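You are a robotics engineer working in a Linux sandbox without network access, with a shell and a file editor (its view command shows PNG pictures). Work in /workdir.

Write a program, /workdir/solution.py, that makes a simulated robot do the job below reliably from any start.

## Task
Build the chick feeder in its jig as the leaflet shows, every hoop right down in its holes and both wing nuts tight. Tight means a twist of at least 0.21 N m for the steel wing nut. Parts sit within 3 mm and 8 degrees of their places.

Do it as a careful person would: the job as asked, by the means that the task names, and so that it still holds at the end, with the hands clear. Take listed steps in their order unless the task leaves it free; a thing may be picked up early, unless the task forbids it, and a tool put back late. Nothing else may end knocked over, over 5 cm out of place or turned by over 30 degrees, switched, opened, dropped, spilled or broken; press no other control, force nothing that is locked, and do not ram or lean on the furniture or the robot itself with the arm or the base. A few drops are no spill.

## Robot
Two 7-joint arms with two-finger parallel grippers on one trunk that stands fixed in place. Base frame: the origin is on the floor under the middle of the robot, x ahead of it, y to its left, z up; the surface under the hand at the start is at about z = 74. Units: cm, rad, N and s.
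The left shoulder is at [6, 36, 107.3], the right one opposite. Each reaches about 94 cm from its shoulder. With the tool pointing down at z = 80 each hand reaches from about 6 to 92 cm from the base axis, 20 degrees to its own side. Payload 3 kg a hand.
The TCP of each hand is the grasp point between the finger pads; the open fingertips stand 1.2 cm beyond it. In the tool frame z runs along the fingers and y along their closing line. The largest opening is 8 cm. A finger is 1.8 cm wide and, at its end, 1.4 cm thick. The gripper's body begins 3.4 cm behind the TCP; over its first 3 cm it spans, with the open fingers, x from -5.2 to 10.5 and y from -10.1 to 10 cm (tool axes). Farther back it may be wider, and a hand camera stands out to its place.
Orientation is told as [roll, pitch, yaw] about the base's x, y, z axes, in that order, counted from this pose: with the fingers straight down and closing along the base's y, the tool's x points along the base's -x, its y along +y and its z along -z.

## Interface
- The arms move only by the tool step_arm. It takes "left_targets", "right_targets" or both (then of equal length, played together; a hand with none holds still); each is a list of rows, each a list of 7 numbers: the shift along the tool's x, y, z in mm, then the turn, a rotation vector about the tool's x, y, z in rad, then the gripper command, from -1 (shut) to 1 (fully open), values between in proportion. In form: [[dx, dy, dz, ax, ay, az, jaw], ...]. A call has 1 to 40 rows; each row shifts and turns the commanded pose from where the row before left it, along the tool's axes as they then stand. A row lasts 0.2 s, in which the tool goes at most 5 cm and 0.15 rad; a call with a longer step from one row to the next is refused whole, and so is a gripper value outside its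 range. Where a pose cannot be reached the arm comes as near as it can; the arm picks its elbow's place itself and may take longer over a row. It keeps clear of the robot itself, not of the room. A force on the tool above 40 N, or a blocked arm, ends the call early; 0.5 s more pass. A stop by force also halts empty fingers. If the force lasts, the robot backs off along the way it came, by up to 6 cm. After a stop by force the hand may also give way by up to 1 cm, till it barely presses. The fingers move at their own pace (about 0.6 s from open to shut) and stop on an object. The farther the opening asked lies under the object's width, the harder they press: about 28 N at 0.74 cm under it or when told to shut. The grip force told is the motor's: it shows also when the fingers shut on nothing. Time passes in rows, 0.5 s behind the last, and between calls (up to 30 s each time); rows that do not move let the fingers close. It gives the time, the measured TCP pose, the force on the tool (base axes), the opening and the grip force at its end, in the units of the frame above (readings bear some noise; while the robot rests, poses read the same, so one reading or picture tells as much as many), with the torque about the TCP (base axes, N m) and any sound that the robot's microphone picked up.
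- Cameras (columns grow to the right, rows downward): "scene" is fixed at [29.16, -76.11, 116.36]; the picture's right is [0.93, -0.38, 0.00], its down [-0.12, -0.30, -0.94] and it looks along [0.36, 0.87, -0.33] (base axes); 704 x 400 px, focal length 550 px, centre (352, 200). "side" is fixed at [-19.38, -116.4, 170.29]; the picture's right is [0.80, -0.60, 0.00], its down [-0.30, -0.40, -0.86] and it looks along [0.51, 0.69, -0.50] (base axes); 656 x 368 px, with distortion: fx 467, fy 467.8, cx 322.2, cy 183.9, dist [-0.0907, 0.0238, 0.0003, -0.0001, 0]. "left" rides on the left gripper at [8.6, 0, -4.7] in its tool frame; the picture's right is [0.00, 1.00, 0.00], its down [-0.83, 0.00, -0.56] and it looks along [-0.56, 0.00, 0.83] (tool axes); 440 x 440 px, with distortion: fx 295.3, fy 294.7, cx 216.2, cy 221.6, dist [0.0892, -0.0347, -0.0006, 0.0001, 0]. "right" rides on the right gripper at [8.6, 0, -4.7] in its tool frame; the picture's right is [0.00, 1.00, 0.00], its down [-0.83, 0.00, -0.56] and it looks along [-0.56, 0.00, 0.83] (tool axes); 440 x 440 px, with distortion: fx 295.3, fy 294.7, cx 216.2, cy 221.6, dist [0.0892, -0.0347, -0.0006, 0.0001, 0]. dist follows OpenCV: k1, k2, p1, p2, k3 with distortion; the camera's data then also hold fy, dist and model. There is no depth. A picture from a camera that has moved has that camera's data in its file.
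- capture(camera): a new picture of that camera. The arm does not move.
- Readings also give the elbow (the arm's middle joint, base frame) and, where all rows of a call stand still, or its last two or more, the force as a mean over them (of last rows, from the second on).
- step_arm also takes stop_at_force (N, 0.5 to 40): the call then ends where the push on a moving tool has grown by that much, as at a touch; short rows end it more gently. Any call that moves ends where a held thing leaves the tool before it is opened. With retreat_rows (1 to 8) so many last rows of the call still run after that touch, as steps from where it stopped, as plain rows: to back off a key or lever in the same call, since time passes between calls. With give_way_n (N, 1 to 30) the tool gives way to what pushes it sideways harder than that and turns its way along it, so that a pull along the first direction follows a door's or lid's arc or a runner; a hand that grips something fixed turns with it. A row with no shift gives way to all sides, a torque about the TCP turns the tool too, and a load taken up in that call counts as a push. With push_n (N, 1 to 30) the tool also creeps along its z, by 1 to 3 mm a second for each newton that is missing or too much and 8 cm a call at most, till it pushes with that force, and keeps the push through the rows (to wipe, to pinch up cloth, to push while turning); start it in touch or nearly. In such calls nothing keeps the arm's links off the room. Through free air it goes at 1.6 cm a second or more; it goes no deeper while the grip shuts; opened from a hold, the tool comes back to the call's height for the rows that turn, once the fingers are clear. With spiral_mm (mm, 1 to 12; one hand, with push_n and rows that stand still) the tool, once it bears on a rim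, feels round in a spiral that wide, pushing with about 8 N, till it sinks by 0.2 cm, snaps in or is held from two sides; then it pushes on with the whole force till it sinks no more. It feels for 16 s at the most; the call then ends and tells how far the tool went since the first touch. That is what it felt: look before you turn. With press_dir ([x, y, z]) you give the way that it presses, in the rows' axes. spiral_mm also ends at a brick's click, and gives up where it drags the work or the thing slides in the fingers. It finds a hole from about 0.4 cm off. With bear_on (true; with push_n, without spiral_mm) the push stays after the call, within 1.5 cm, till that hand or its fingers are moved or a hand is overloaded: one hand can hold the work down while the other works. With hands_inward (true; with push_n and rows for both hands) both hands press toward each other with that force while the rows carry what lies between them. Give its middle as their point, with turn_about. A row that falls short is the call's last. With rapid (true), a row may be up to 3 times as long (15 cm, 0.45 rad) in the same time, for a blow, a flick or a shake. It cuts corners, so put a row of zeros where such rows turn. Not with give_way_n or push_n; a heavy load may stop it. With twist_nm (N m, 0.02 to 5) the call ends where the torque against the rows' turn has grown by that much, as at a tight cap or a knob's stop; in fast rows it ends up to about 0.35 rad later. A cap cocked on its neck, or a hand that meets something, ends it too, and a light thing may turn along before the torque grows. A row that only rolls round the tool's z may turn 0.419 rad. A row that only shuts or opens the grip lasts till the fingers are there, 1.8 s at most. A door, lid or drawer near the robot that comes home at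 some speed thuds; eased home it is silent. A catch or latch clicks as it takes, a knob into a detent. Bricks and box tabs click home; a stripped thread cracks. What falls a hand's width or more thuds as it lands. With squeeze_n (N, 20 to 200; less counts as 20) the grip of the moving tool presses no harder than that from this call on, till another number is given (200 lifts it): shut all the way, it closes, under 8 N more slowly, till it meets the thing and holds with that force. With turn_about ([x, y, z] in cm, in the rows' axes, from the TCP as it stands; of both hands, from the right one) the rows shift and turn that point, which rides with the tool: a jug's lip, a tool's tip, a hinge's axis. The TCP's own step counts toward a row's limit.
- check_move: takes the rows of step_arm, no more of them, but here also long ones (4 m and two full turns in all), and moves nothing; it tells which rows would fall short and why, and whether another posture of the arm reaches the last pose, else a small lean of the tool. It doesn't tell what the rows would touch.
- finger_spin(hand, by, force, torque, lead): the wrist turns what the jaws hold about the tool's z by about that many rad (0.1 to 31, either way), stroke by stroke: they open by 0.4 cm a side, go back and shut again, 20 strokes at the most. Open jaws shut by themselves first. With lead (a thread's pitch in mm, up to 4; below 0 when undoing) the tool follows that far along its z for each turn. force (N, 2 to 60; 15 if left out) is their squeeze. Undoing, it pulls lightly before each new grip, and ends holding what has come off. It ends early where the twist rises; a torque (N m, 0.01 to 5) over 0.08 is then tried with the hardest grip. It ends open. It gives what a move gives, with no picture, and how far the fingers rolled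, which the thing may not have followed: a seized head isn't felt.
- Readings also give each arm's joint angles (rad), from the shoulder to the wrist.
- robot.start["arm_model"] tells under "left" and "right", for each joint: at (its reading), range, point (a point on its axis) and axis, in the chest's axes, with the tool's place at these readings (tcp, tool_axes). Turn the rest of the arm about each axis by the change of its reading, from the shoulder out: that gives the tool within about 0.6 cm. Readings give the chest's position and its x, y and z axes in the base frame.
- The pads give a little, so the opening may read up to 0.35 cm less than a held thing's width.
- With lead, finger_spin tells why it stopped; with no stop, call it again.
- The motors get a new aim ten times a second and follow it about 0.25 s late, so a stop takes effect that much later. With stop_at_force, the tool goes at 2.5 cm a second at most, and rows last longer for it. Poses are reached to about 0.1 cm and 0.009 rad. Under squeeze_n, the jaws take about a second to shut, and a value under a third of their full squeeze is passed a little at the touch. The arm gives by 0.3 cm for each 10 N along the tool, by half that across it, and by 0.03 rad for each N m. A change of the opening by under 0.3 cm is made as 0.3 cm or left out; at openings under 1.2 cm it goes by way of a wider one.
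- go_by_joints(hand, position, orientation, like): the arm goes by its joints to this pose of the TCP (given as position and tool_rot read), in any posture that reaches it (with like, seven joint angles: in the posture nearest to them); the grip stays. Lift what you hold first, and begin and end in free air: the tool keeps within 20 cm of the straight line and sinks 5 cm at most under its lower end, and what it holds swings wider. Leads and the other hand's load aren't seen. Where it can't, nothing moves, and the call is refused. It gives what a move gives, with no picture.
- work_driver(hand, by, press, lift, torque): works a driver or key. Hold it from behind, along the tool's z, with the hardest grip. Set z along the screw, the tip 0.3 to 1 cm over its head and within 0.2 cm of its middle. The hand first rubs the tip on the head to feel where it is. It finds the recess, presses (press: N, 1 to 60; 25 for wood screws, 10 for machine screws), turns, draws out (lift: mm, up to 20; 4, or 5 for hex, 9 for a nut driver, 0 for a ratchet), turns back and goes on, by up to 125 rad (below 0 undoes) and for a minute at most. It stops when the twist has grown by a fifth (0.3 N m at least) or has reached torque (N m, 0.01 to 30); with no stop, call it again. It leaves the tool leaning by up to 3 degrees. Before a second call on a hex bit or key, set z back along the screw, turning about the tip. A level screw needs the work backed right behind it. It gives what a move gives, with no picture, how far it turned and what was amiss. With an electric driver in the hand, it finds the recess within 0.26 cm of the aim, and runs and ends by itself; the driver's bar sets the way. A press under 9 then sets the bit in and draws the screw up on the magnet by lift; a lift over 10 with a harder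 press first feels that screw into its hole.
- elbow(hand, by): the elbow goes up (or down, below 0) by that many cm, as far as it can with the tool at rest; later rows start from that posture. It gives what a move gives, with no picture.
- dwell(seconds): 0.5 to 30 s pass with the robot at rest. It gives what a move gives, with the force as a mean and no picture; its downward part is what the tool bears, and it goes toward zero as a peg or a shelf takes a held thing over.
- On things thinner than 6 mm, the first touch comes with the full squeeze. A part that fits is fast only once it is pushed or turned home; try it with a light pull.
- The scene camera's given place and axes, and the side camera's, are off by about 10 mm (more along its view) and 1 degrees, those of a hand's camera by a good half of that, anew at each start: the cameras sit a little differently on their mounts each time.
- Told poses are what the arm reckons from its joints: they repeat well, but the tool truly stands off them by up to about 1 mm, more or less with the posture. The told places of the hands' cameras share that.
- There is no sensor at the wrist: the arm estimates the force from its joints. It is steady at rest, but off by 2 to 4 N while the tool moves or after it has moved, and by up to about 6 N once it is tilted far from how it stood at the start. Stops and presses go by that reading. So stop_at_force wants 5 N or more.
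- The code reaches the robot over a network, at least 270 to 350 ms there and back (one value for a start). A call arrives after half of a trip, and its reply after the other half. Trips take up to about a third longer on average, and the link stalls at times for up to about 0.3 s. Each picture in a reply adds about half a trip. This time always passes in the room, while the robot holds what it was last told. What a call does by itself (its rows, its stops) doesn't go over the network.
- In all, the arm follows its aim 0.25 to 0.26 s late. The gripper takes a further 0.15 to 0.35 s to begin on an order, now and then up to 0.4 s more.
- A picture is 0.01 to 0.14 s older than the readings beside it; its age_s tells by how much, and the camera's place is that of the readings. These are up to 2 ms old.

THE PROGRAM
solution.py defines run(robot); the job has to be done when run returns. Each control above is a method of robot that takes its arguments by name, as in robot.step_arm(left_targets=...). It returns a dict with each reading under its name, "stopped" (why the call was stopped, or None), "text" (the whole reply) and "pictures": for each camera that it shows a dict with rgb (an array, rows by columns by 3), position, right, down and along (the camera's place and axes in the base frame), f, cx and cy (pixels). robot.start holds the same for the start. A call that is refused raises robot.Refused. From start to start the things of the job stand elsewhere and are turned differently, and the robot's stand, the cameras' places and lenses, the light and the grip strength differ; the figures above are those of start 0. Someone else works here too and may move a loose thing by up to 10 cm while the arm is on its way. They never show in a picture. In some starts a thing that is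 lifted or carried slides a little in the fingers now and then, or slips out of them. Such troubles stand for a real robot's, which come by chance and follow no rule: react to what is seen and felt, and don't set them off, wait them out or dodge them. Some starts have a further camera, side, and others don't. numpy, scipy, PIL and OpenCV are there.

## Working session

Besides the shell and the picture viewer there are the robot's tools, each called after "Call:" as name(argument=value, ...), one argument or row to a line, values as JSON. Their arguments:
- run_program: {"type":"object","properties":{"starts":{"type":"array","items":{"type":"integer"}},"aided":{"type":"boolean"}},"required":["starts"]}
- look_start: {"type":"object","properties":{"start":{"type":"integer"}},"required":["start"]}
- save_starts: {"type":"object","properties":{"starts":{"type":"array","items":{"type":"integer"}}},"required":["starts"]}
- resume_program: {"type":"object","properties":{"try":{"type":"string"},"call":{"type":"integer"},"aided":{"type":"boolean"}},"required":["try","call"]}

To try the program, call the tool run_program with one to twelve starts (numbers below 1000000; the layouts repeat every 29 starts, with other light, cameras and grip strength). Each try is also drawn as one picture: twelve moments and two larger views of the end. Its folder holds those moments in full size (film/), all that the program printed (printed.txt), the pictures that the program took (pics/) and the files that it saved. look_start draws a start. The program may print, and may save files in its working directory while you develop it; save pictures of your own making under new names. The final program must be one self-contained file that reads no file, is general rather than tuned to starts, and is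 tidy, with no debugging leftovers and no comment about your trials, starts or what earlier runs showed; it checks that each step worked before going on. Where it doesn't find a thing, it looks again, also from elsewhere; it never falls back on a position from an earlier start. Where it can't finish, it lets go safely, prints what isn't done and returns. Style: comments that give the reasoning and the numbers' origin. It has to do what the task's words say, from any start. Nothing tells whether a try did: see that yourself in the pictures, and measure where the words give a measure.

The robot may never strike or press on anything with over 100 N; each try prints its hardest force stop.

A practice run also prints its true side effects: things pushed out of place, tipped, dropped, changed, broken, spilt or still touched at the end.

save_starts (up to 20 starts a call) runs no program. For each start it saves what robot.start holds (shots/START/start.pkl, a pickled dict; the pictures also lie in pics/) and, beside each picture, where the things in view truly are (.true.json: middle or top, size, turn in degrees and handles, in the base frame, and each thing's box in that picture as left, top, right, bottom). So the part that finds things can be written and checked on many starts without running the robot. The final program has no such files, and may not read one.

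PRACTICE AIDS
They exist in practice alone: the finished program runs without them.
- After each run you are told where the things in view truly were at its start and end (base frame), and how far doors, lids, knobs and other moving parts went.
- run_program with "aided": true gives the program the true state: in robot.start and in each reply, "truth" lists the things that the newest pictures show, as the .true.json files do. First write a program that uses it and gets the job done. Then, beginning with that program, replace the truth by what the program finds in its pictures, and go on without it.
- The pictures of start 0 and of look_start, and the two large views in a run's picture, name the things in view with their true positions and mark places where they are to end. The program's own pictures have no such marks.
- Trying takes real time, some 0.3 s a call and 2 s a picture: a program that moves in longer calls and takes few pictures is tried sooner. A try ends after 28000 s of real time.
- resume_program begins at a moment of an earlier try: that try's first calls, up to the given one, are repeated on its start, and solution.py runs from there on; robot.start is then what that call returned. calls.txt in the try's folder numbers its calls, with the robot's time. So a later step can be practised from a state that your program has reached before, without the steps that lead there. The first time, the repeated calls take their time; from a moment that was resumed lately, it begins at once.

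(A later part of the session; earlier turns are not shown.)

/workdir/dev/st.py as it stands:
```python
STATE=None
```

```bash
cd /workdir && wc -l src/* && cat dev/build.sh && cat dev/e19.py
```

```text
   116 src/10_base.py
   116 src/20_view.py
   144 src/25_edges.py
   144 src/30_hand.py
   138 src/35_parts.py
   121 src/40_trough.py
   127 src/50_bench.py
   222 src/55_search.py
   484 src/60_handle.py
   252 src/70_nuts.py
    93 src/90_run.py
  1957 total
#!/bin/bash
cd /workdir; if [ -n "$1" ]; then cat src/*.py dev/harness.py dev/st.py dev/$1.py > solution.py; else cat src/*.py | grep -v '^ *\(note\|mark\)(' > solution.py; fi
cat src/*.py > dev/sol.py; python3 -m py_compile solution.py
BB=[None]
def dev_persist(B,step):
    BB[0]=B
    for _ in range(8):
        mark(B,"step")
        try: return step()
        except Mishap as m:
            t=m.thing; h=min(B.hands,key=lambda h:norm(h.pose.p-t.pose.p))
            note(f"MISHAP {m} {t.pose.p}"); print(m, np.round(t.pose.p,1), 't',NOW[0])
            mark(B,"mishap")
            if 'slipped' in str(m) or 'not in its place' in str(m):
                x,y=t.pose.p[:2]; old=t.pose; t.pose=None; TAG[0]='drop'
                overview(B,h,[(min(x,78),y-7,26),(min(x,78),y+7,10)],34); TAG[0]=''
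                t.pose=old
                tr=min(truths(h,t.name),key=lambda q:(q['tilt']<20 and t.name!='nut' and t.name!='bar')*30+norm(np.array(q['centre'][:2])-old.p[:2]),default=None)
                print('   lies',tr and (tr['centre'],tr['yaw'],tr['tilt']))
                if t.name!='nut' and tr and (tr['tilt']>20): raise Trouble('dropped')
            find_again(B,t)
    raise Trouble('8')
def main(robot):
    global persist
    persist=dev_persist
    job(robot)
    B=BB[0]
    B.left.look(); print([t['tilt'] for t in truths(B.left,'hoop')], NOW[0])
```

```bash
cd /workdir && cat src/10_base.py src/20_view.py src/25_edges.py
```

```text
"""Builds the chick feeder in its jig, in the leaflet's order: two partitions,
eight hoops, two fork brackets, two wing nuts, the spinner bar.

Everything is found with the hand cameras, which are first calibrated on the
trough's hole pattern.  Lengths are in cm and angles in degrees unless noted.
The parts' sizes were measured in rectified close-ups; the hand's come from the
robot's description and from pictures of it.
"""
import copy
import functools
import itertools
from dataclasses import dataclass

import cv2
import numpy as np
from scipy.ndimage import map_coordinates
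from scipy.optimize import least_squares, minimize
from scipy.spatial import cKDTree
from scipy.spatial.transform import Rotation

X, Y, Z = np.eye(3)
TOOL_DOWN = np.diag([-1.0, 1.0, -1.0])   # the tool's axes at roll = pitch = yaw = 0
CAMERA_AT = np.array([8.6, 0.0, -4.7])   # the hand camera, in the tool frame
CAMERA_ALONG = np.array([-0.5635, 0.0, 0.8261])
SHOULDER = {"left": np.array([6.0, 36.0, 107.3]), "right": np.array([6.0, -36.0, 107.3])}
BENCH = 74.0                             # as told; the trough's measured height refines it
FINGERTIP = 1.2                          # beyond the TCP


class Trouble(Exception):
    """A step did not work and cannot be mended."""


class Mishap(Exception):
    """Something went wrong with a thing in a way that another try may mend."""

    def __init__(self, thing, what):
        super().__init__(f"the {thing.name} {what}")
        self.thing = thing


# ------------------------------------------------------------------ geometry

def turn(axis, degrees):
    return Rotation.from_rotvec(np.radians(degrees) * np.asarray(axis, float)).as_matrix()


def down(yaw=0.0, pitch=0.0, roll=0.0):
    """Tool axes for fingers down.  A positive pitch lifts the camera's side."""
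    return turn(Z, yaw) @ turn(Y, pitch) @ turn(X, roll) @ TOOL_DOWN


def heading(degrees):
    return turn(Z, degrees) @ X


def bearing(v):
    return float(np.degrees(np.arctan2(v[1], v[0])))


def wrap(degrees, period=360.0):
    return (degrees + period / 2) % period - period / 2


def norm(v):
    return np.linalg.norm(v, axis=-1)


def at_height(p, z):
    return np.array([p[0], p[1], z], float)


def want(value, enough, weight=1.0):
    """A cost that is nothing where a margin is enough and rises ever faster below."""
    return weight * max(enough - value, 0) ** 2


def angle_between(a, b):
    return np.degrees(Rotation.from_matrix(a.T @ b).magnitude())


class Pose:
    """A rigid frame: origin p and axes R (as columns)."""

    def __init__(self, p, R=np.eye(3)):
        self.p, self.R = np.array(p, float), np.array(R, float)

    def __call__(self, points):
        return np.asarray(points, float) @ self.R.T + self.p

    def __matmul__(self, other):
        return Pose(self(other.p), self.R @ other.R)

    def inv(self):
        return Pose(-self.R.T @ self.p, self.R.T)

    def shifted(self, d):
        return Pose(self.p + d, self.R)

    def turned(self, axis, degrees, about):
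        R = turn(axis, degrees)
        return Pose(about + R @ (self.p - about), R @ self.R)

    def nudged(self, v):
        """Shifted by v[:3] and turned by the rotation vector v[3:] (rad), in its own axes."""
        return self @ Pose(v[:3], Rotation.from_rotvec(v[3:6]).as_matrix())

    @property
    def yaw(self):
        return bearing(self.R[:, 0])


def flat(p, yaw):
    return Pose(p, turn(Z, yaw))


# ------------------------------------------------------------------ pictures

class View:
    """One picture of a hand camera, with that camera's calibrated place."""

    def __init__(self, picture, mount, opening, hues):
        self.rgb = np.asarray(picture["rgb"])
        self.opening, self.hues = opening, hues
        u, _, vt = np.linalg.svd(np.column_stack([picture[k] for k in ("right", "down", "along")]))
        self.told = Pose(picture["position"], u @ vt)
        self.K = np.array([[picture["f"], 0, picture["cx"]],
                           [0, picture.get("fy", picture["f"]), picture["cy"]], [0, 0, 1.0]])
        self.dist = np.array(picture.get("dist", np.zeros(5)), float)
        self.cam = self.told.nudged(mount)
        # Logarithms make contrasts the same in light and shade; the 12 keeps
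        # the grain of the darkest parts down.
        self.logs = np.log(self.rgb.astype(np.float32) + 12)
        self.bright = self.logs.mean(2)

    def gradients(self):
        """The change per pixel, across and down, of brightness and of two hues, as shares of the brightness."""
        red, green, blue = cv2.split(self.rgb.astype(np.float32))
        light = (red + green + blue) / 3
        level = cv2.GaussianBlur(light, (0, 0), 2.0) + 12
        # Shadows and grain change the brightness alone, so the hues count more.
        hues = [(one - other) / (cv2.GaussianBlur(light, (0, 0), 0.7) + 12) for one, other in ((red, blue), (red, green))]
        hues = cv2.GaussianBlur(np.dstack(hues), (0, 0), 0.9)
        light = cv2.GaussianBlur(light, (0, 0), 0.6)
        return [np.dstack([cv2.Sobel(light, -1, i, j) / level, cv2.Sobel(hues, -1, i, j) * np.float32([1.5, 0.7])]) / 8
                for i, j in ((1, 0), (0, 1))]

    def hue(self):
        """Log red over blue and log red over green."""
        logs = np.log(cv2.GaussianBlur(self.rgb.astype(np.float32), (0, 0), 0.8) + 12)
        return logs[..., :1] - logs[..., [2, 1]]

    def material(self, name):
        """From -1 to 1: how much each pixel looks like a material.  Warmth is 0 for steel and 1 for the bench."""
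        steel, bench = self.hues
        warmth = (self.hue[..., 0] - steel[0]) / (bench[0] - steel[0])
        red = (self.hue[..., 1] - bench[1] - 0.25) / 0.1
        likeness = {"steel": (0.55 - warmth) / 0.2, "paper": (0.65 - warmth) / 0.15, "red": red,
                    "pine": np.minimum((warmth - 1.33) / 0.2, -red)}[name]
        return np.clip(likeness, -1, 1).astype(np.float32)

    def project(self, points):
        q = (np.asarray(points, float) - self.cam.p) @ self.cam.R
        depth = np.maximum(q[..., 2], 1e-3)
        x, y = np.clip(q[..., 0] / depth, -1.3, 1.3), np.clip(q[..., 1] / depth, -1.3, 1.3)
        r2, (k1, k2, p1, p2, k3) = x * x + y * y, self.dist
        gain = 1 + r2 * (k1 + r2 * (k2 + r2 * k3))
        u = x * gain + 2 * p1 * x * y + p2 * (r2 + 2 * x * x)
        v = y * gain + p1 * (r2 + 2 * y * y) + 2 * p2 * x * y
        return np.stack([self.K[0, 0] * u + self.K[0, 2], self.K[1, 1] * v + self.K[1, 2]], -1)

    def on_level(self, pixels, z):
        """Where the pixels' rays meet the height z."""
        pixels = np.asarray(pixels, float)
        xy = cv2.undistortPoints(pixels.reshape(-1, 1, 2), self.K, self.dist).reshape(-1, 2)
        rays = np.c_[xy, np.ones(len(xy))] @ self.cam.R.T
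        points = self.cam.p + rays * ((z - self.cam.p[2]) / np.minimum(rays[:, 2], -1e-3))[:, None]
        return points.reshape(pixels.shape[:-1] + (3,))

    def shows(self, pixels, border=4, fingers=True):
        """True for pixels in the picture and not behind the hand's own fingers."""
        u, v = pixels[..., 0], pixels[..., 1]
        rows, columns = self.bright.shape
        inside = (u > border) & (u < columns - border) & (v > border) & (v < rows - border)
        # The fingers fill the rows from 305 down.  Their inner edges lie 26 px
        # from the middle column per cm of half opening; 14 px covers the mount's error.
        between = np.abs(u - self.K[0, 2]) < 13 * self.opening - 14
        return inside & ((v < 305) | between | (not fingers))

    def sample(self, image, points):
        uv = self.project(points).astype(np.float32)
        return cv2.remap(image, uv[..., 0], uv[..., 1], cv2.INTER_LINEAR, borderMode=cv2.BORDER_REPLICATE)


def patch(pose, half_x, half_y, step):
    """A grid of points in a pose's xy plane, indexed [x, y]."""
    nx, ny = int(round(half_x / step)), int(round(half_y / step))
    x, y = np.meshgrid(np.arange(-nx, nx + 1) * step, np.arange(-ny, ny + 1) * step, indexing="ij")
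    return pose(np.stack([x, y, 0 * x], -1))


def dark_dots(view, z, diameter):
    """Places at the height z of round spots that are darker than all around them."""
    distance = norm(view.on_level(view.K[:2, 2], z) - view.cam.p)
    sigma = float(np.clip(0.33 * diameter * view.K[0, 0] / distance, 1.0, 4.0))
    g = cv2.GaussianBlur(view.bright, (0, 0), sigma)
    xx, yy, xy = (cv2.Sobel(g, cv2.CV_32F, i, j, ksize=3) / 4 for i, j in ((2, 0), (0, 2), (1, 1)))
    # The Hessian's smaller eigenvalue is large for a dot and near zero for a line.
    strength = ((xx + yy) / 2 - np.hypot((xx - yy) / 2, xy)) * sigma ** 2
    peaks = (strength == cv2.dilate(strength, np.ones((5, 5)))) & (strength > 0.02)
    pixels = np.argwhere(peaks)[np.argsort(-strength[peaks])][:, ::-1].astype(float)
    pixels = pixels[view.shows(pixels)][:150]
    return view.on_level(pixels, z) if len(pixels) else np.zeros((0, 3))


def dot_centre(view, guess, diameter):
    """The centroid of a dark round spot near a place, or None if there is none."""
    place = np.array(guess, float)
    for _ in range(4):
        grid = patch(Pose(place), 1.1 * diameter, 1.1 * diameter, diameter / 16)
        radius = norm(grid - place) / diameter
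        level = np.exp(view.sample(view.bright, grid))
        around, core = np.median(level[(radius > 0.85) & (radius < 1.05)]), np.percentile(level[radius < 0.6], 10)
        if core > 0.8 * around:
            return None
        # Clipped, so that light that falls into part of a hole does not pull the centroid.
        weight = np.clip((0.87 * around - level) / (0.87 * around - max(core, 0.55 * around)), 0, 1) * (radius < 0.92)
        place = (grid * weight[..., None]).sum((0, 1)) / weight.sum()
    return place if norm(place - guess) < 0.7 * diameter else None


# ------------------------------------------------- fitting outlines to pictures

class Outline:
    """A part's edges as rows of: point, direction, the normals of the two faces that meet, radius.

    A radius marks the axis of a wire or pin, which shows as a pair of edges.
    """

    def __init__(self, *parts):
        self.rows = np.vstack([part.rows if isinstance(part, Outline) else part for part in parts])
        self.points, self.radius = self.rows[:, :3], self.rows[:, 12]

    def placed(self, pose):
        turned = (self.rows[:, :12].reshape(-1, 4, 3) @ pose.R.T).reshape(-1, 12)
        turned[:, :3] += pose.p
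        return Outline(np.c_[turned, self.radius])

    def where(self, keep):
        return Outline(self.rows[keep])


def edge(a, b, faces=((0, 0, 0), (0, 0, 0)), radius=0.0, spacing=0.25):
    a, b = np.array(a, float), np.array(b, float)
    n = max(1, int(round(norm(b - a) / spacing)))
    points = a + (b - a) * (np.arange(n)[:, None] + 0.5) / n
    return Outline(np.c_[points, np.tile(np.r_[(b - a) / norm(b - a), faces[0], faces[1], radius], (n, 1))])


def prism(corners, through, spacing=0.25, ribs=True):
    """The outline of a flat polygon drawn out along a vector."""
    corners, through = np.array(corners, float), np.array(through, float)
    ahead, cap = np.roll(corners, -1, axis=0), through / norm(through)
    sides = np.cross(ahead - corners, cap) * np.sign(np.cross(corners, ahead).sum(0) @ cap)
    sides /= norm(sides)[:, None]
    edges = []
    for i, (a, b) in enumerate(zip(corners, ahead)):
        edges += [edge(a, b, (sides[i], -cap), 0, spacing), edge(a + through, b + through, (sides[i], cap), 0, spacing)]
        if ribs:
            edges.append(edge(a, a + through, (sides[i - 1], sides[i]), 0, spacing))
    return Outline(*edges)


def cuboid(low, high, spacing=0.25):
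    (x0, y0, z0), (x1, y1, z1) = low, high
    return prism([[x0, y0, z0], [x1, y0, z0], [x1, y1, z0], [x0, y1, z0]], (z1 - z0) * Z, spacing)


def hidden(points, eye, boxes):
    """True for points that lie behind one of some boxes (pose, low corner, high corner)."""
    covered = np.zeros(len(points), bool)
    for pose, low, high in boxes:
        start, end = pose.inv()(eye), pose.inv()(points)
        way = np.where(np.abs(end - start) < 1e-9, 1e-9, end - start)
        t0, t1 = (np.add(low, 0.02) - start) / way, (np.subtract(high, 0.02) - start) / way
        enter, leave = np.minimum(t0, t1).max(1), np.maximum(t0, t1).min(1)
        covered |= (enter < leave) & (enter < 1 - 0.05 / norm(way)) & (enter > 0)
    return covered


def edge_profiles(view, outline, reach, boxes=(), anywhere=False):
    """Edge strength across a placed outline's visible points, in half pixels up to a reach.

    Returns the points' indices, their pixels, the normals there, the offsets and the strengths.
    """
    points, along, to_eye = outline.points, outline.rows[:, 3:6], view.cam.p - outline.points
    facing = np.maximum((outline.rows[:, 6:9] * to_eye).sum(1), (outline.rows[:, 9:12] * to_eye).sum(1))
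    pixels = view.project(points)
    tangent = view.project(points + 0.02 * along) - pixels
    scale = view.K[0, 0] / np.maximum(-to_eye @ view.cam.R[:, 2], 1)
    # An edge that runs toward the camera is only a spot in the picture.
    good = (facing >= 0) & (norm(tangent) > 0.004 * scale) & view.shows(pixels, fingers=not anywhere)
    surface = points + to_eye * (outline.radius / norm(to_eye))[:, None] * 1.5
    good[good] = ~hidden(surface[good], view.cam.p, boxes)
    index = np.flatnonzero(good)
    offsets = np.arange(-2 * reach, 2 * reach + 1) / 2
    if not len(index):
        return index, pixels[index], pixels[index], offsets, np.zeros((0, len(offsets)))
    pixels, tangent = pixels[index], tangent[index] / norm(tangent[index])[:, None]
    normal = tangent[:, ::-1] * [1, -1]
    across = np.cross(along[index], to_eye[index])
    across *= (outline.radius[index] / norm(across))[:, None]
    width = np.abs(((view.project(points[index] + across) - pixels) * normal).sum(1))

    def strength(shift):
        uv = (pixels[:, None] + (offsets + shift[:, None])[..., None] * normal[:, None]).astype(np.float32)
        gx, gy = (cv2.remap(g, uv[..., 0], uv[..., 1], cv2.INTER_LINEAR) for g in view.gradients)
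        return np.maximum(norm(gx * normal[:, None, :1] + gy * normal[:, None, 1:])
                          - 0.7 * norm(gx * tangent[:, None, :1] + gy * tangent[:, None, 1:]), 0)

    strengths = np.sqrt(strength(-width) * strength(width)) if width.any() else strength(width)
    return index, pixels, normal, offsets, strengths


def match_edges(view, outline, reach, boxes=(), anywhere=False):
    """For a placed outline's points: indices, the nearest clear edge's pixel, normal, and weight."""
    index, pixels, normal, offsets, strengths = edge_profiles(view, outline, reach, boxes, anywhere)
    left, middle, right = strengths[:, :-2], strengths[:, 1:-1], strengths[:, 2:]
    # Saturated, so that a highlight does not outweigh the true edge beside it.
    merit = np.tanh(middle / 0.12) * np.exp(-(offsets[1:-1] / reach) ** 2) * ((middle >= left) & (middle > right))
    rows, best = np.arange(len(index)), merit.argmax(1)
    a, b, c = left[rows, best], middle[rows, best], right[rows, best]
    shift = offsets[1:-1][best] + 0.25 * (a - c) / np.minimum(a - 2 * b + c, -1e-9)
    weight = np.where((merit[rows, best] > 0) & (b > 0.015), np.tanh(b / 0.06), 0)
    return index, pixels + np.clip(shift, -reach, reach)[:, None] * normal, normal, weight


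def support(views, outline, boxes=(), reach=1):
    """The share of a placed outline's visible points that lie within some pixels of an edge, and their number."""
    hits = np.concatenate([np.tanh(edge_profiles(view, outline, reach, boxes)[4].max(1) / (0.04 + 0.02 * reach))
                           for view in views])
    return (float(hits.mean()) if len(hits) else 0.0), len(hits)


def fit_outline(views, outline, place, spread, reaches=(6, 4, 2, 2), boxes=lambda pose: ()):
    """Lays an outline on the pictures' edges.

    place(v) is the pose for the free values v, which start at zero; spread tells how
    far each may well be off.  Returns the pose and the support that it finds.
    """
    v = np.zeros(len(spread))
    for reach in reaches:
        pose = place(v)
        matches = [match_edges(view, outline.placed(pose), reach, boxes(pose)) for view in views]

        def errors(v):
            points = place(v)(outline.points)
            return np.concatenate([((view.project(points[index]) - pixels) * normal).sum(1) * np.sqrt(weight)
                                   for view, (index, pixels, normal, weight) in zip(views, matches)])

        for _ in range(4):
            error = errors(v)
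            slopes = np.column_stack([(errors(v + 1e-3 * step) - error) / 1e-3 for step in np.diag(spread)])
            trust = 1 / (1 + (error / (0.25 * reach)) ** 2)
            v = v - spread * np.linalg.solve((slopes.T * trust) @ slopes + np.eye(len(v)),
                                             (slopes.T * trust) @ error + v / spread)
    pose = place(v)
    return pose, support(views, outline.placed(pose), boxes(pose))[0]


def sliding(pose):
    """For fit_outline: a thing that stands on a level and may lie shifted and turned."""
    return lambda v: flat(pose.p + [v[0], v[1], 0], v[2]) @ Pose([0, 0, 0], pose.R)
```

```bash
cd /workdir && cat src/30_hand.py src/35_parts.py
```

```text
# ------------------------------------------------------------------ the arms

class Hand:
    """One arm.  Rows continue from the commanded pose, so that is tracked as `aim`."""

    def __init__(self, robot, side):
        self.robot, self.side = robot, side
        self.sign = 1 if side == "left" else -1
        self.mount = np.zeros(6)         # the camera's true place in its told frame
        self.trough = None               # as this arm reckons; the arms differ by up to 1 mm
        self.hues = None                 # of steel and of the bench, in this camera's colour cast
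        self.read(robot.start)
        self.aim, self.jaw = self.pose, 8.0
        self.held, self.hold = None, None   # a thing, and its pose in the tool frame

    def read(self, reply):
        self.reply = reply
        rotation = Rotation.from_euler("xyz", reply[self.side + "_tool_rot"]).as_matrix()
        self.pose = Pose(reply[self.side + "_position"], rotation @ TOOL_DOWN)
        self.joints = np.array(reply[self.side + "_joint angles"])
        self.force = np.array(reply[self.side + "_ft_force"])
        self.moment = np.array(reply[self.side + "_moment"])
        self.opening = reply[self.side + "_opening"]

    def rows(self, path, start):
        rows = []
        for pose in path:
            step = start.inv() @ pose
            rows.append([*map(float, step.p * 10), *map(float, Rotation.from_matrix(step.R).as_rotvec()),
                         float(np.clip(self.jaw / 4 - 1, -1, 1))])
            start = pose
        return rows

    def follow(self, path, **options):
        """Plays a list of poses, one a row.  Returns why it was stopped, or None."""
        for first in range(0, len(path), 40):
            part, start = path[first:first + 40], self.aim
            self.read(self.robot.step_arm(**{self.side + "_targets": self.rows(part, start)}, **options))
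            self.aim = part[-1]
            if self.held and self.jaw == 0 and (self.opening < 0.04 or "left the tool" in (self.reply["stopped"] or "")):
                thing, self.held, self.aim = self.held, None, self.pose
                thing.pose = self.pose @ self.hold
                raise Mishap(thing, "slipped out of the jaws")
            if self.reply["stopped"]:
                self.aim = self.pose
                return self.reply["stopped"]
            if norm(self.pose.p - self.aim.p) > 1.0:
                self.aim = self.pose
                return "out of reach"
            if not options and norm(start.p - self.aim.p) > 0.15:
                # The commanded pose creeps, and each move scatters by 0.3 mm: so trust each reading in part.
                off = self.aim.inv() @ self.pose
                self.aim = self.aim.nudged(0.4 * np.r_[off.p, Rotation.from_matrix(off.R).as_rotvec()])
        return None

    def line(self, goal, step=4.0, start=None, twist=8.0):
        """Poses along the straight way to a goal; a row may go 5 cm and 8.6 degrees."""
        start = start or self.aim
        spin = Rotation.from_matrix(start.R.T @ goal.R).as_rotvec()
        n = max(1, int(np.ceil(max(norm(goal.p - start.p) / step, np.degrees(norm(spin)) / twist) - 1e-6)))
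        return [Pose(start.p + (goal.p - start.p) * i / n, start.R @ Rotation.from_rotvec(spin * i / n).as_matrix())
                for i in range(1, n + 1)]

    def move(self, goal, step=4.0, **options):
        return self.follow(self.line(goal, step), **options)

    def swing(self, goal, start=None):
        """Like line(), but turning about the vertical the way that the wrist's range allows."""
        start = start or self.aim
        (yaw0, lean0), (yaw1, lean1) = self.split(start), self.split(goal)
        tilt = Rotation.from_matrix(lean0.T @ lean1).as_rotvec()
        n = max(1, int(np.ceil(max(norm(goal.p - start.p) / 4, (abs(yaw1 - yaw0) + np.degrees(norm(tilt))) / 8))))
        return [Pose(start.p + (goal.p - start.p) * t,
                     turn(Z, yaw0 + (yaw1 - yaw0) * t) @ lean0 @ Rotation.from_rotvec(tilt * t).as_matrix())
                for t in np.arange(1, n + 1) / n]

    def split(self, pose):
        """A tool's yaw, unwrapped about the middle of the wrist's range, and the lean that is left."""
        yaw = bearing(pose.R[:, 1]) - 90
        middle = self.middle_yaw(pose.p)
        return middle + wrap(yaw - middle), turn(Z, -yaw) @ pose.R

    def middle_yaw(self, p):
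        # The last joint's range is centred 45 degrees off the arm's own bearing.
        return bearing(p - SHOULDER[self.side]) - 45 * self.sign

    def slack(self, pose):
        """How far the arm stays short of its full stretch or fold, and the wrist of its stops (a cm for 5 degrees)."""
        # From the arm's model: the wrist lies 21 cm behind the TCP and 8.8 cm off the tool's axis, 21.3 to
        # 71.9 cm from the shoulder; the upper arm spans 32.7 cm, the forearm 39.3 cm with its axis 12 degrees
        # lower; and the hand can point 33 degrees above that axis.
        shoulder = SHOULDER[self.side]
        inward = pose.inv()(shoulder) * [1, 1, 0]
        wrist = pose(8.8 * inward / norm(inward) - 21 * Z) - shoulder
        span, out = norm(wrist), heading(bearing(pose.p - shoulder))
        bend = np.arccos(np.clip((span ** 2 + 39.3 ** 2 - 32.7 ** 2) / (2 * 39.3 * span), -1, 1))
        raised = np.degrees(np.arctan2(pose.R[:, 2] @ out, -pose.R[2, 2]) - np.arctan2(wrist @ out, -wrist[2]) + bend) + 12
        return min(71.9 - span, span - 21.3, (33 - raised) / 5, (160 - abs(self.split(pose)[0] - self.middle_yaw(pose.p))) / 5)

    @property
    def twisted(self):
        """With the wrist near the shoulder's axis, the first and third joints wind up against each other."""
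        return abs(self.joints[2]) > 1.0

    def untwist(self):
        """Back to the posture with the elbow straight up; for free air only."""
        like = [float(np.radians(bearing(self.pose.p - SHOULDER[self.side]))), -0.3, 0.0, 2.5, 0.0, 1.0, 0.0]
        try:
            self.read(self.robot.go_by_joints(hand=self.side, position=self.reply[self.side + "_position"],
                                              orientation=self.reply[self.side + "_tool_rot"], like=like))
        except self.robot.Refused as refusal:
            print(f"the {self.side} arm keeps its posture: {refusal}")
        self.aim = self.pose

    def press(self, goal, force, step=0.1):
        """Goes slowly to a goal and stops at a touch.  At 0.5 cm/s the arm's lag adds some 6 N."""
        return self.follow(self.line(goal, step), stop_at_force=force)

    def grip(self, opening):
        self.jaw = opening
        return self.follow([self.aim])

    def settle(self, goal, back=Z):
        """Arrives within about 0.5 mm.  The arm ignores steps under 1 mm, so it comes in by 2.5 mm steps."""
        for _ in range(3):
            stopped = self.follow(self.line(goal.shifted(0.5 * back), 1.0) + [goal.shifted(0.25 * back), goal])
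            if stopped or (norm(self.pose.p - goal.p) < 0.08 and angle_between(self.pose.R, goal.R) < 0.4):
                break
        return stopped

    def solids(self):
        return [(self.pose, low, high) for low, high, _ in zip(*hand_boxes(self.opening))]

    def look(self):
        picture = self.robot.capture(camera=self.side)["pictures"][self.side]
        return View(picture, self.mount, self.opening, self.hues)


def viewpoint(target, distance, yaw=0.0, pitch=0.0):
    """The tool pose from which the hand camera looks at a target."""
    R = down(yaw, pitch)
    return Pose(target - R @ (CAMERA_ALONG * distance + CAMERA_AT), R)



# ----------------------------------------------------------------- the parts

def box_corners(low, high):
    pick = np.array(list(itertools.product((False, True), repeat=3)))
    return np.where(pick, high[:, None], low[:, None])


class Part:
    """A shape: its outline for the cameras, and boxes (low, high) and their surface points for planning."""

    def __init__(self, outline, boxes, opaque=True):
        self.outline, self.opaque = outline, opaque
        self.boxes = np.array(boxes, float)
        clouds = []
        for low, high in self.boxes:
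            axes = [np.linspace(a, b, int(np.ceil((b - a) / 0.7)) + 1) for a, b in zip(low, high)]
            grid = np.stack(np.meshgrid(*axes), -1).reshape(-1, 3)
            clouds.append(grid[((grid == low) | (grid == high)).any(1)])
        self.cloud = np.vstack(clouds)

    def solids(self, pose):
        return [(pose, low, high) for low, high in self.boxes] if self.opaque else []


def solid(*boxes):
    return Part(Outline(*(cuboid(low, high) for low, high in boxes)), boxes)


def ring(centre, radius, faces, pieces=12):
    corners = [centre + radius * heading(360 * i / pieces) for i in range(pieces + 1)]
    return Outline(*(edge(a, b, faces((a + b) / 2 - centre)) for a, b in zip(corners, corners[1:])))


# Partition: origin in the middle of its top edge, x along that edge.
PARTITION_HEIGHT = 4.8
PARTITION = solid(([-2.7, -0.08, -PARTITION_HEIGHT], [2.7, 0.08, 0]))
# Its block: origin on the bench, x across the two slots.
BLOCK = solid(([-4, -3.5, 0], [4, 3.5, 2]))
BLOCK_PLACES = [flat([x, 0, 5.6], 90) for x in (-2, 2)]

# Hoop: origin on the wire's axis in the middle of its flat top, x toward a leg.
HOOP_LEG, HOOP_DROP = 3.45, 5.6
HOOP_BENDS = [[-HOOP_LEG, 0, -HOOP_DROP], [-HOOP_LEG, 0, -1.98], [-1.33, 0, 0],
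              [1.33, 0, 0], [HOOP_LEG, 0, -1.98], [HOOP_LEG, 0, -HOOP_DROP]]
HOOP_WIRE = Outline(*(edge(a, b, radius=0.15) for a, b in zip(HOOP_BENDS, HOOP_BENDS[1:])))
HOOP_TIPS = Outline(*(edge([3.59 * k, -0.06, -HOOP_DROP], [3.59 * k, 0.06, -HOOP_DROP], (k * X, k * X), spacing=0.02)
                      for k in (-1, 1)))
HOOP = Part(Outline(HOOP_WIRE, HOOP_TIPS), [(p - 0.13, p + 0.13) for p in HOOP_WIRE.points[::3]], opaque=False)
# Their rack: origin on the bench, x along the row.
RACK = solid(([-13, -4.75, 0], [13, 4.75, 1.8]))
RACK_PLACES = [flat([(i - 3.5) * 3.2, 0, 6.2], 90) for i in range(8)]

# Bracket: origin under its hole, x away from the upright.
UPRIGHT, SLOT_BOTTOM, BRACKET_HEIGHT = -4.17, 10.9, 12.4
FORK = [[2, 0.2], [2, 11], [1.15, BRACKET_HEIGHT], [0.5, BRACKET_HEIGHT], [0.28, 11.9], [0.28, SLOT_BOTTOM]]
BRACKET = Part(Outline(prism([[UPRIGHT - 0.1, k * y, z] for k in (1, -1) for y, z in FORK[::k]], 0.2 * X, ribs=False),
                       cuboid([UPRIGHT - 0.1, -2, 0], [1.83, 2, 0.2]), ring(0.2 * Z, 0.35, lambda out: (Z, Z))),
               [([UPRIGHT - 0.1, -2, 0], [1.83, 2, 0.2]), ([UPRIGHT - 0.1, -2, 0], [UPRIGHT + 0.1, 2, SLOT_BOTTOM]),
                ([UPRIGHT - 0.1, -1.5, SLOT_BOTTOM], [UPRIGHT + 0.1, -0.4, BRACKET_HEIGHT]),
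                ([UPRIGHT - 0.1, 0.4, SLOT_BOTTOM], [UPRIGHT + 0.1, 1.5, BRACKET_HEIGHT])])

# Bar: origin in its middle, x along it.
BAR_HALF, PIN_RADIUS = 0.85, 0.2
BAR = Part(Outline(cuboid([-12, -BAR_HALF, -BAR_HALF], [12, BAR_HALF, BAR_HALF], 0.3),
                   *(edge([12.1 * k, 0, 0], [13.3 * k, 0, 0], radius=PIN_RADIUS) for k in (-1, 1))),
           [([-12, -BAR_HALF, -BAR_HALF], [12, BAR_HALF, BAR_HALF]), ([-13.4, -0.1, -0.1], [13.4, 0.1, 0.1])])

# Wing nut: origin in the middle of its base, x along the wings.
NUT_RADIUS, NUT_BODY, NUT_HEIGHT, WING_REACH, WING_LEVEL = 0.7, 0.97, 2.0, 1.54, 1.3
WING = np.array([[0.68, 0, 0.33], [1.2, 0, 0.55], [WING_REACH, 0, WING_LEVEL], [1.47, 0, 1.8], [1.3, 0, 1.98],
                 [0.84, 0, 1.92], [0.55, 0, NUT_BODY]])
WINGS = [prism(WING * [k, 1, 1] - 0.13 * Y, 0.26 * Y, 0.15, ribs=False) for k in (-1, 1)]
NUT_RIMS = Outline(ring(0 * Z, NUT_RADIUS, lambda out: (out, -Z), 20), ring(NUT_BODY * Z, NUT_RADIUS, lambda out: (out, Z), 20))
NUT = Part(Outline(*(wing.where(np.abs(wing.points[:, 0]) + wing.points[:, 2].clip(NUT_BODY) > NUT_RADIUS + NUT_BODY) for wing in WINGS),
                   NUT_RIMS, ring(0 * Z, 0.31, lambda out: (-Z, -Z)), ring(NUT_BODY * Z, 0.31, lambda out: (Z, Z)),
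                   edge(0.05 * Z, 0.9 * Z, radius=NUT_RADIUS, spacing=0.12)),
           [([-0.62, -0.3, 0], [0.62, 0.3, NUT_BODY]), ([-0.3, -0.62, 0], [0.3, 0.62, NUT_BODY]),
            ([0.8, -0.13, 0.65], [1.4, 0.13, 1.9]), ([-1.4, -0.13, 0.65], [-0.8, 0.13, 1.9])])
NUT_PIECES = [NUT_RIMS.points] + [wing.points for wing in WINGS]
NUT_SPOT = solid(([-1.7, -1.7, 0], [1.7, 1.7, NUT_HEIGHT]))   # a nut that has not been seen closely yet

# Leaflet: an A3 sheet that leans back; origin in the middle of its lower edge, x along it, z up the sheet.
LEAFLET_LEAN = 27.0
LEAFLET = Part(Outline(edge([-21, 0, 0], [21, 0, 0], spacing=0.6),
                       *(edge([x, 0, 0], [x, 0, 20], spacing=0.6) for x in (-21, 21))),
               [([-21, 0, 0], [21, 0.2, 29.7])])

# Trough in its jig: origin in the middle at the rim's height, x along it to the robot's left.
RIM = 5.35                               # above the bench
FLOOR, END_PLATE, STUD_TOP = -3.68, -3.85, -2.15
GUIDE, STUD = 5.6, 16.55
HOLE_PITCH, HOLE_SPAN, HOLE_DIAMETER = 2.8, 6.9, 0.45
HOLES = np.array([[(i - 3.5) * HOLE_PITCH, side * HOLE_SPAN / 2, 0] for i in range(8) for side in (-1, 1)])
TROUGH_HALF = Outline(edge([-11.8, 4.137, 0], [11.8, 4.137, 0], (Z, Y), spacing=0.5),
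                      edge([-11.8, 2.785, 0], [11.8, 2.785, 0], (Z, -Y), spacing=0.5),
                      edge([12.01, -2.5, 0], [12.01, 2.5, 0], (Z, -X)), edge([12.18, -3.9, 0], [12.18, 3.9, 0], (Z, X)),
                      edge([18.98, -4.7, END_PLATE], [18.98, 4.7, END_PLATE], (Z, Z)),
                      *(edge([13, y, END_PLATE], [18.7, y, END_PLATE], (Z, Z)) for y in (-4.99, 4.99)),
                      edge([STUD, 0, -3.5], [STUD, 0, -2.3], radius=0.3, spacing=0.1),
                      *(ring(hole, 0.24, lambda out: (Z, Z), 8) for hole in HOLES[::2]))
TROUGH_BOXES = [([-12.1, 2.85, FLOOR], [12.1, 4.1, 0]), ([12.04, -4.1, FLOOR], [12.17, 4.1, 0]),
                ([-20.6, 5.1, -RIM], [20.6, 6.6, -3.15]), ([19.1, -6.6, -RIM], [20.6, 6.6, -3.15]),
                ([0, -6.6, -RIM], [20.6, 6.6, -4.0])]
TROUGH = Part(Outline(TROUGH_HALF, TROUGH_HALF.placed(flat([0, 0, 0], 180))),
              TROUGH_BOXES + [([-x1, -y1, z0], [-x0, -y0, z1]) for (x0, y0, z0), (x1, y1, z1) in TROUGH_BOXES])


PARTS = {"partition": PARTITION, "block": BLOCK, "hoop": HOOP, "rack": RACK, "bracket": BRACKET,
         "nut": NUT, "bar": BAR, "leaflet": LEAFLET}
STOCK = {"block": ("partition", BLOCK_PLACES), "rack": ("hoop", RACK_PLACES)}


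def leaning(hoop, degrees):
    """A hoop's pose with the same tips, leaning by some angle."""
    return Pose(hoop(-HOOP_DROP * Z), turn(Z, hoop.yaw) @ turn(X, degrees)) @ Pose(HOOP_DROP * Z)


def hand_boxes(opening):
    """The hand in its tool frame: boxes, and the room that each should keep around it."""
    half = opening / 2
    boxes = [([-0.9, half, -0.6], [0.9, half + 1.4, FINGERTIP], 0.12),
             ([-1.1, half + 0.4, -1.3], [1.1, half + 1.85, -0.6], 0.15), ([-1.1, half + 0.6, -3.4], [1.1, half + 2.5, -1.3], 0.15)]
    boxes += [([x0, -y1, z0], [x1, -y0, z1], room) for (x0, y0, z0), (x1, y1, z1), room in boxes]
    boxes += [([-2.2, -10.2, -6], [2.2, 10.2, -3.4], 0.5), ([-3.0, -10.2, -11], [3.0, 10.2, -6], 0.5),   # body
              ([-5.2, -2.2, -8.7], [-2.8, 2.2, -4.4], 0.4),                                              # box on its back
              ([8.2, -1.5, -7], [10.3, 1.5, -3.7], 0.4), ([2, -1.5, -10], [11.3, 1.5, -5.2], 0.4),       # camera, stalk
              ([-4.5, -8, -17], [8, 8, -11], 0.6), ([-8, -8, -28], [8, 8, -17], 1.0)]                    # wrist
    return [np.array(column, float) for column in zip(*boxes)]


def box_gaps(points, low, high):
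    """For each box, its distance from the nearest of some points; negative if one is inside."""
    if not len(points):
        return np.full(len(low), np.inf)
    out = np.maximum(low[:, None] - points, points - high[:, None])
    return (norm(np.maximum(out, 0)) + np.minimum(out.max(2), 0)).min(1)
```

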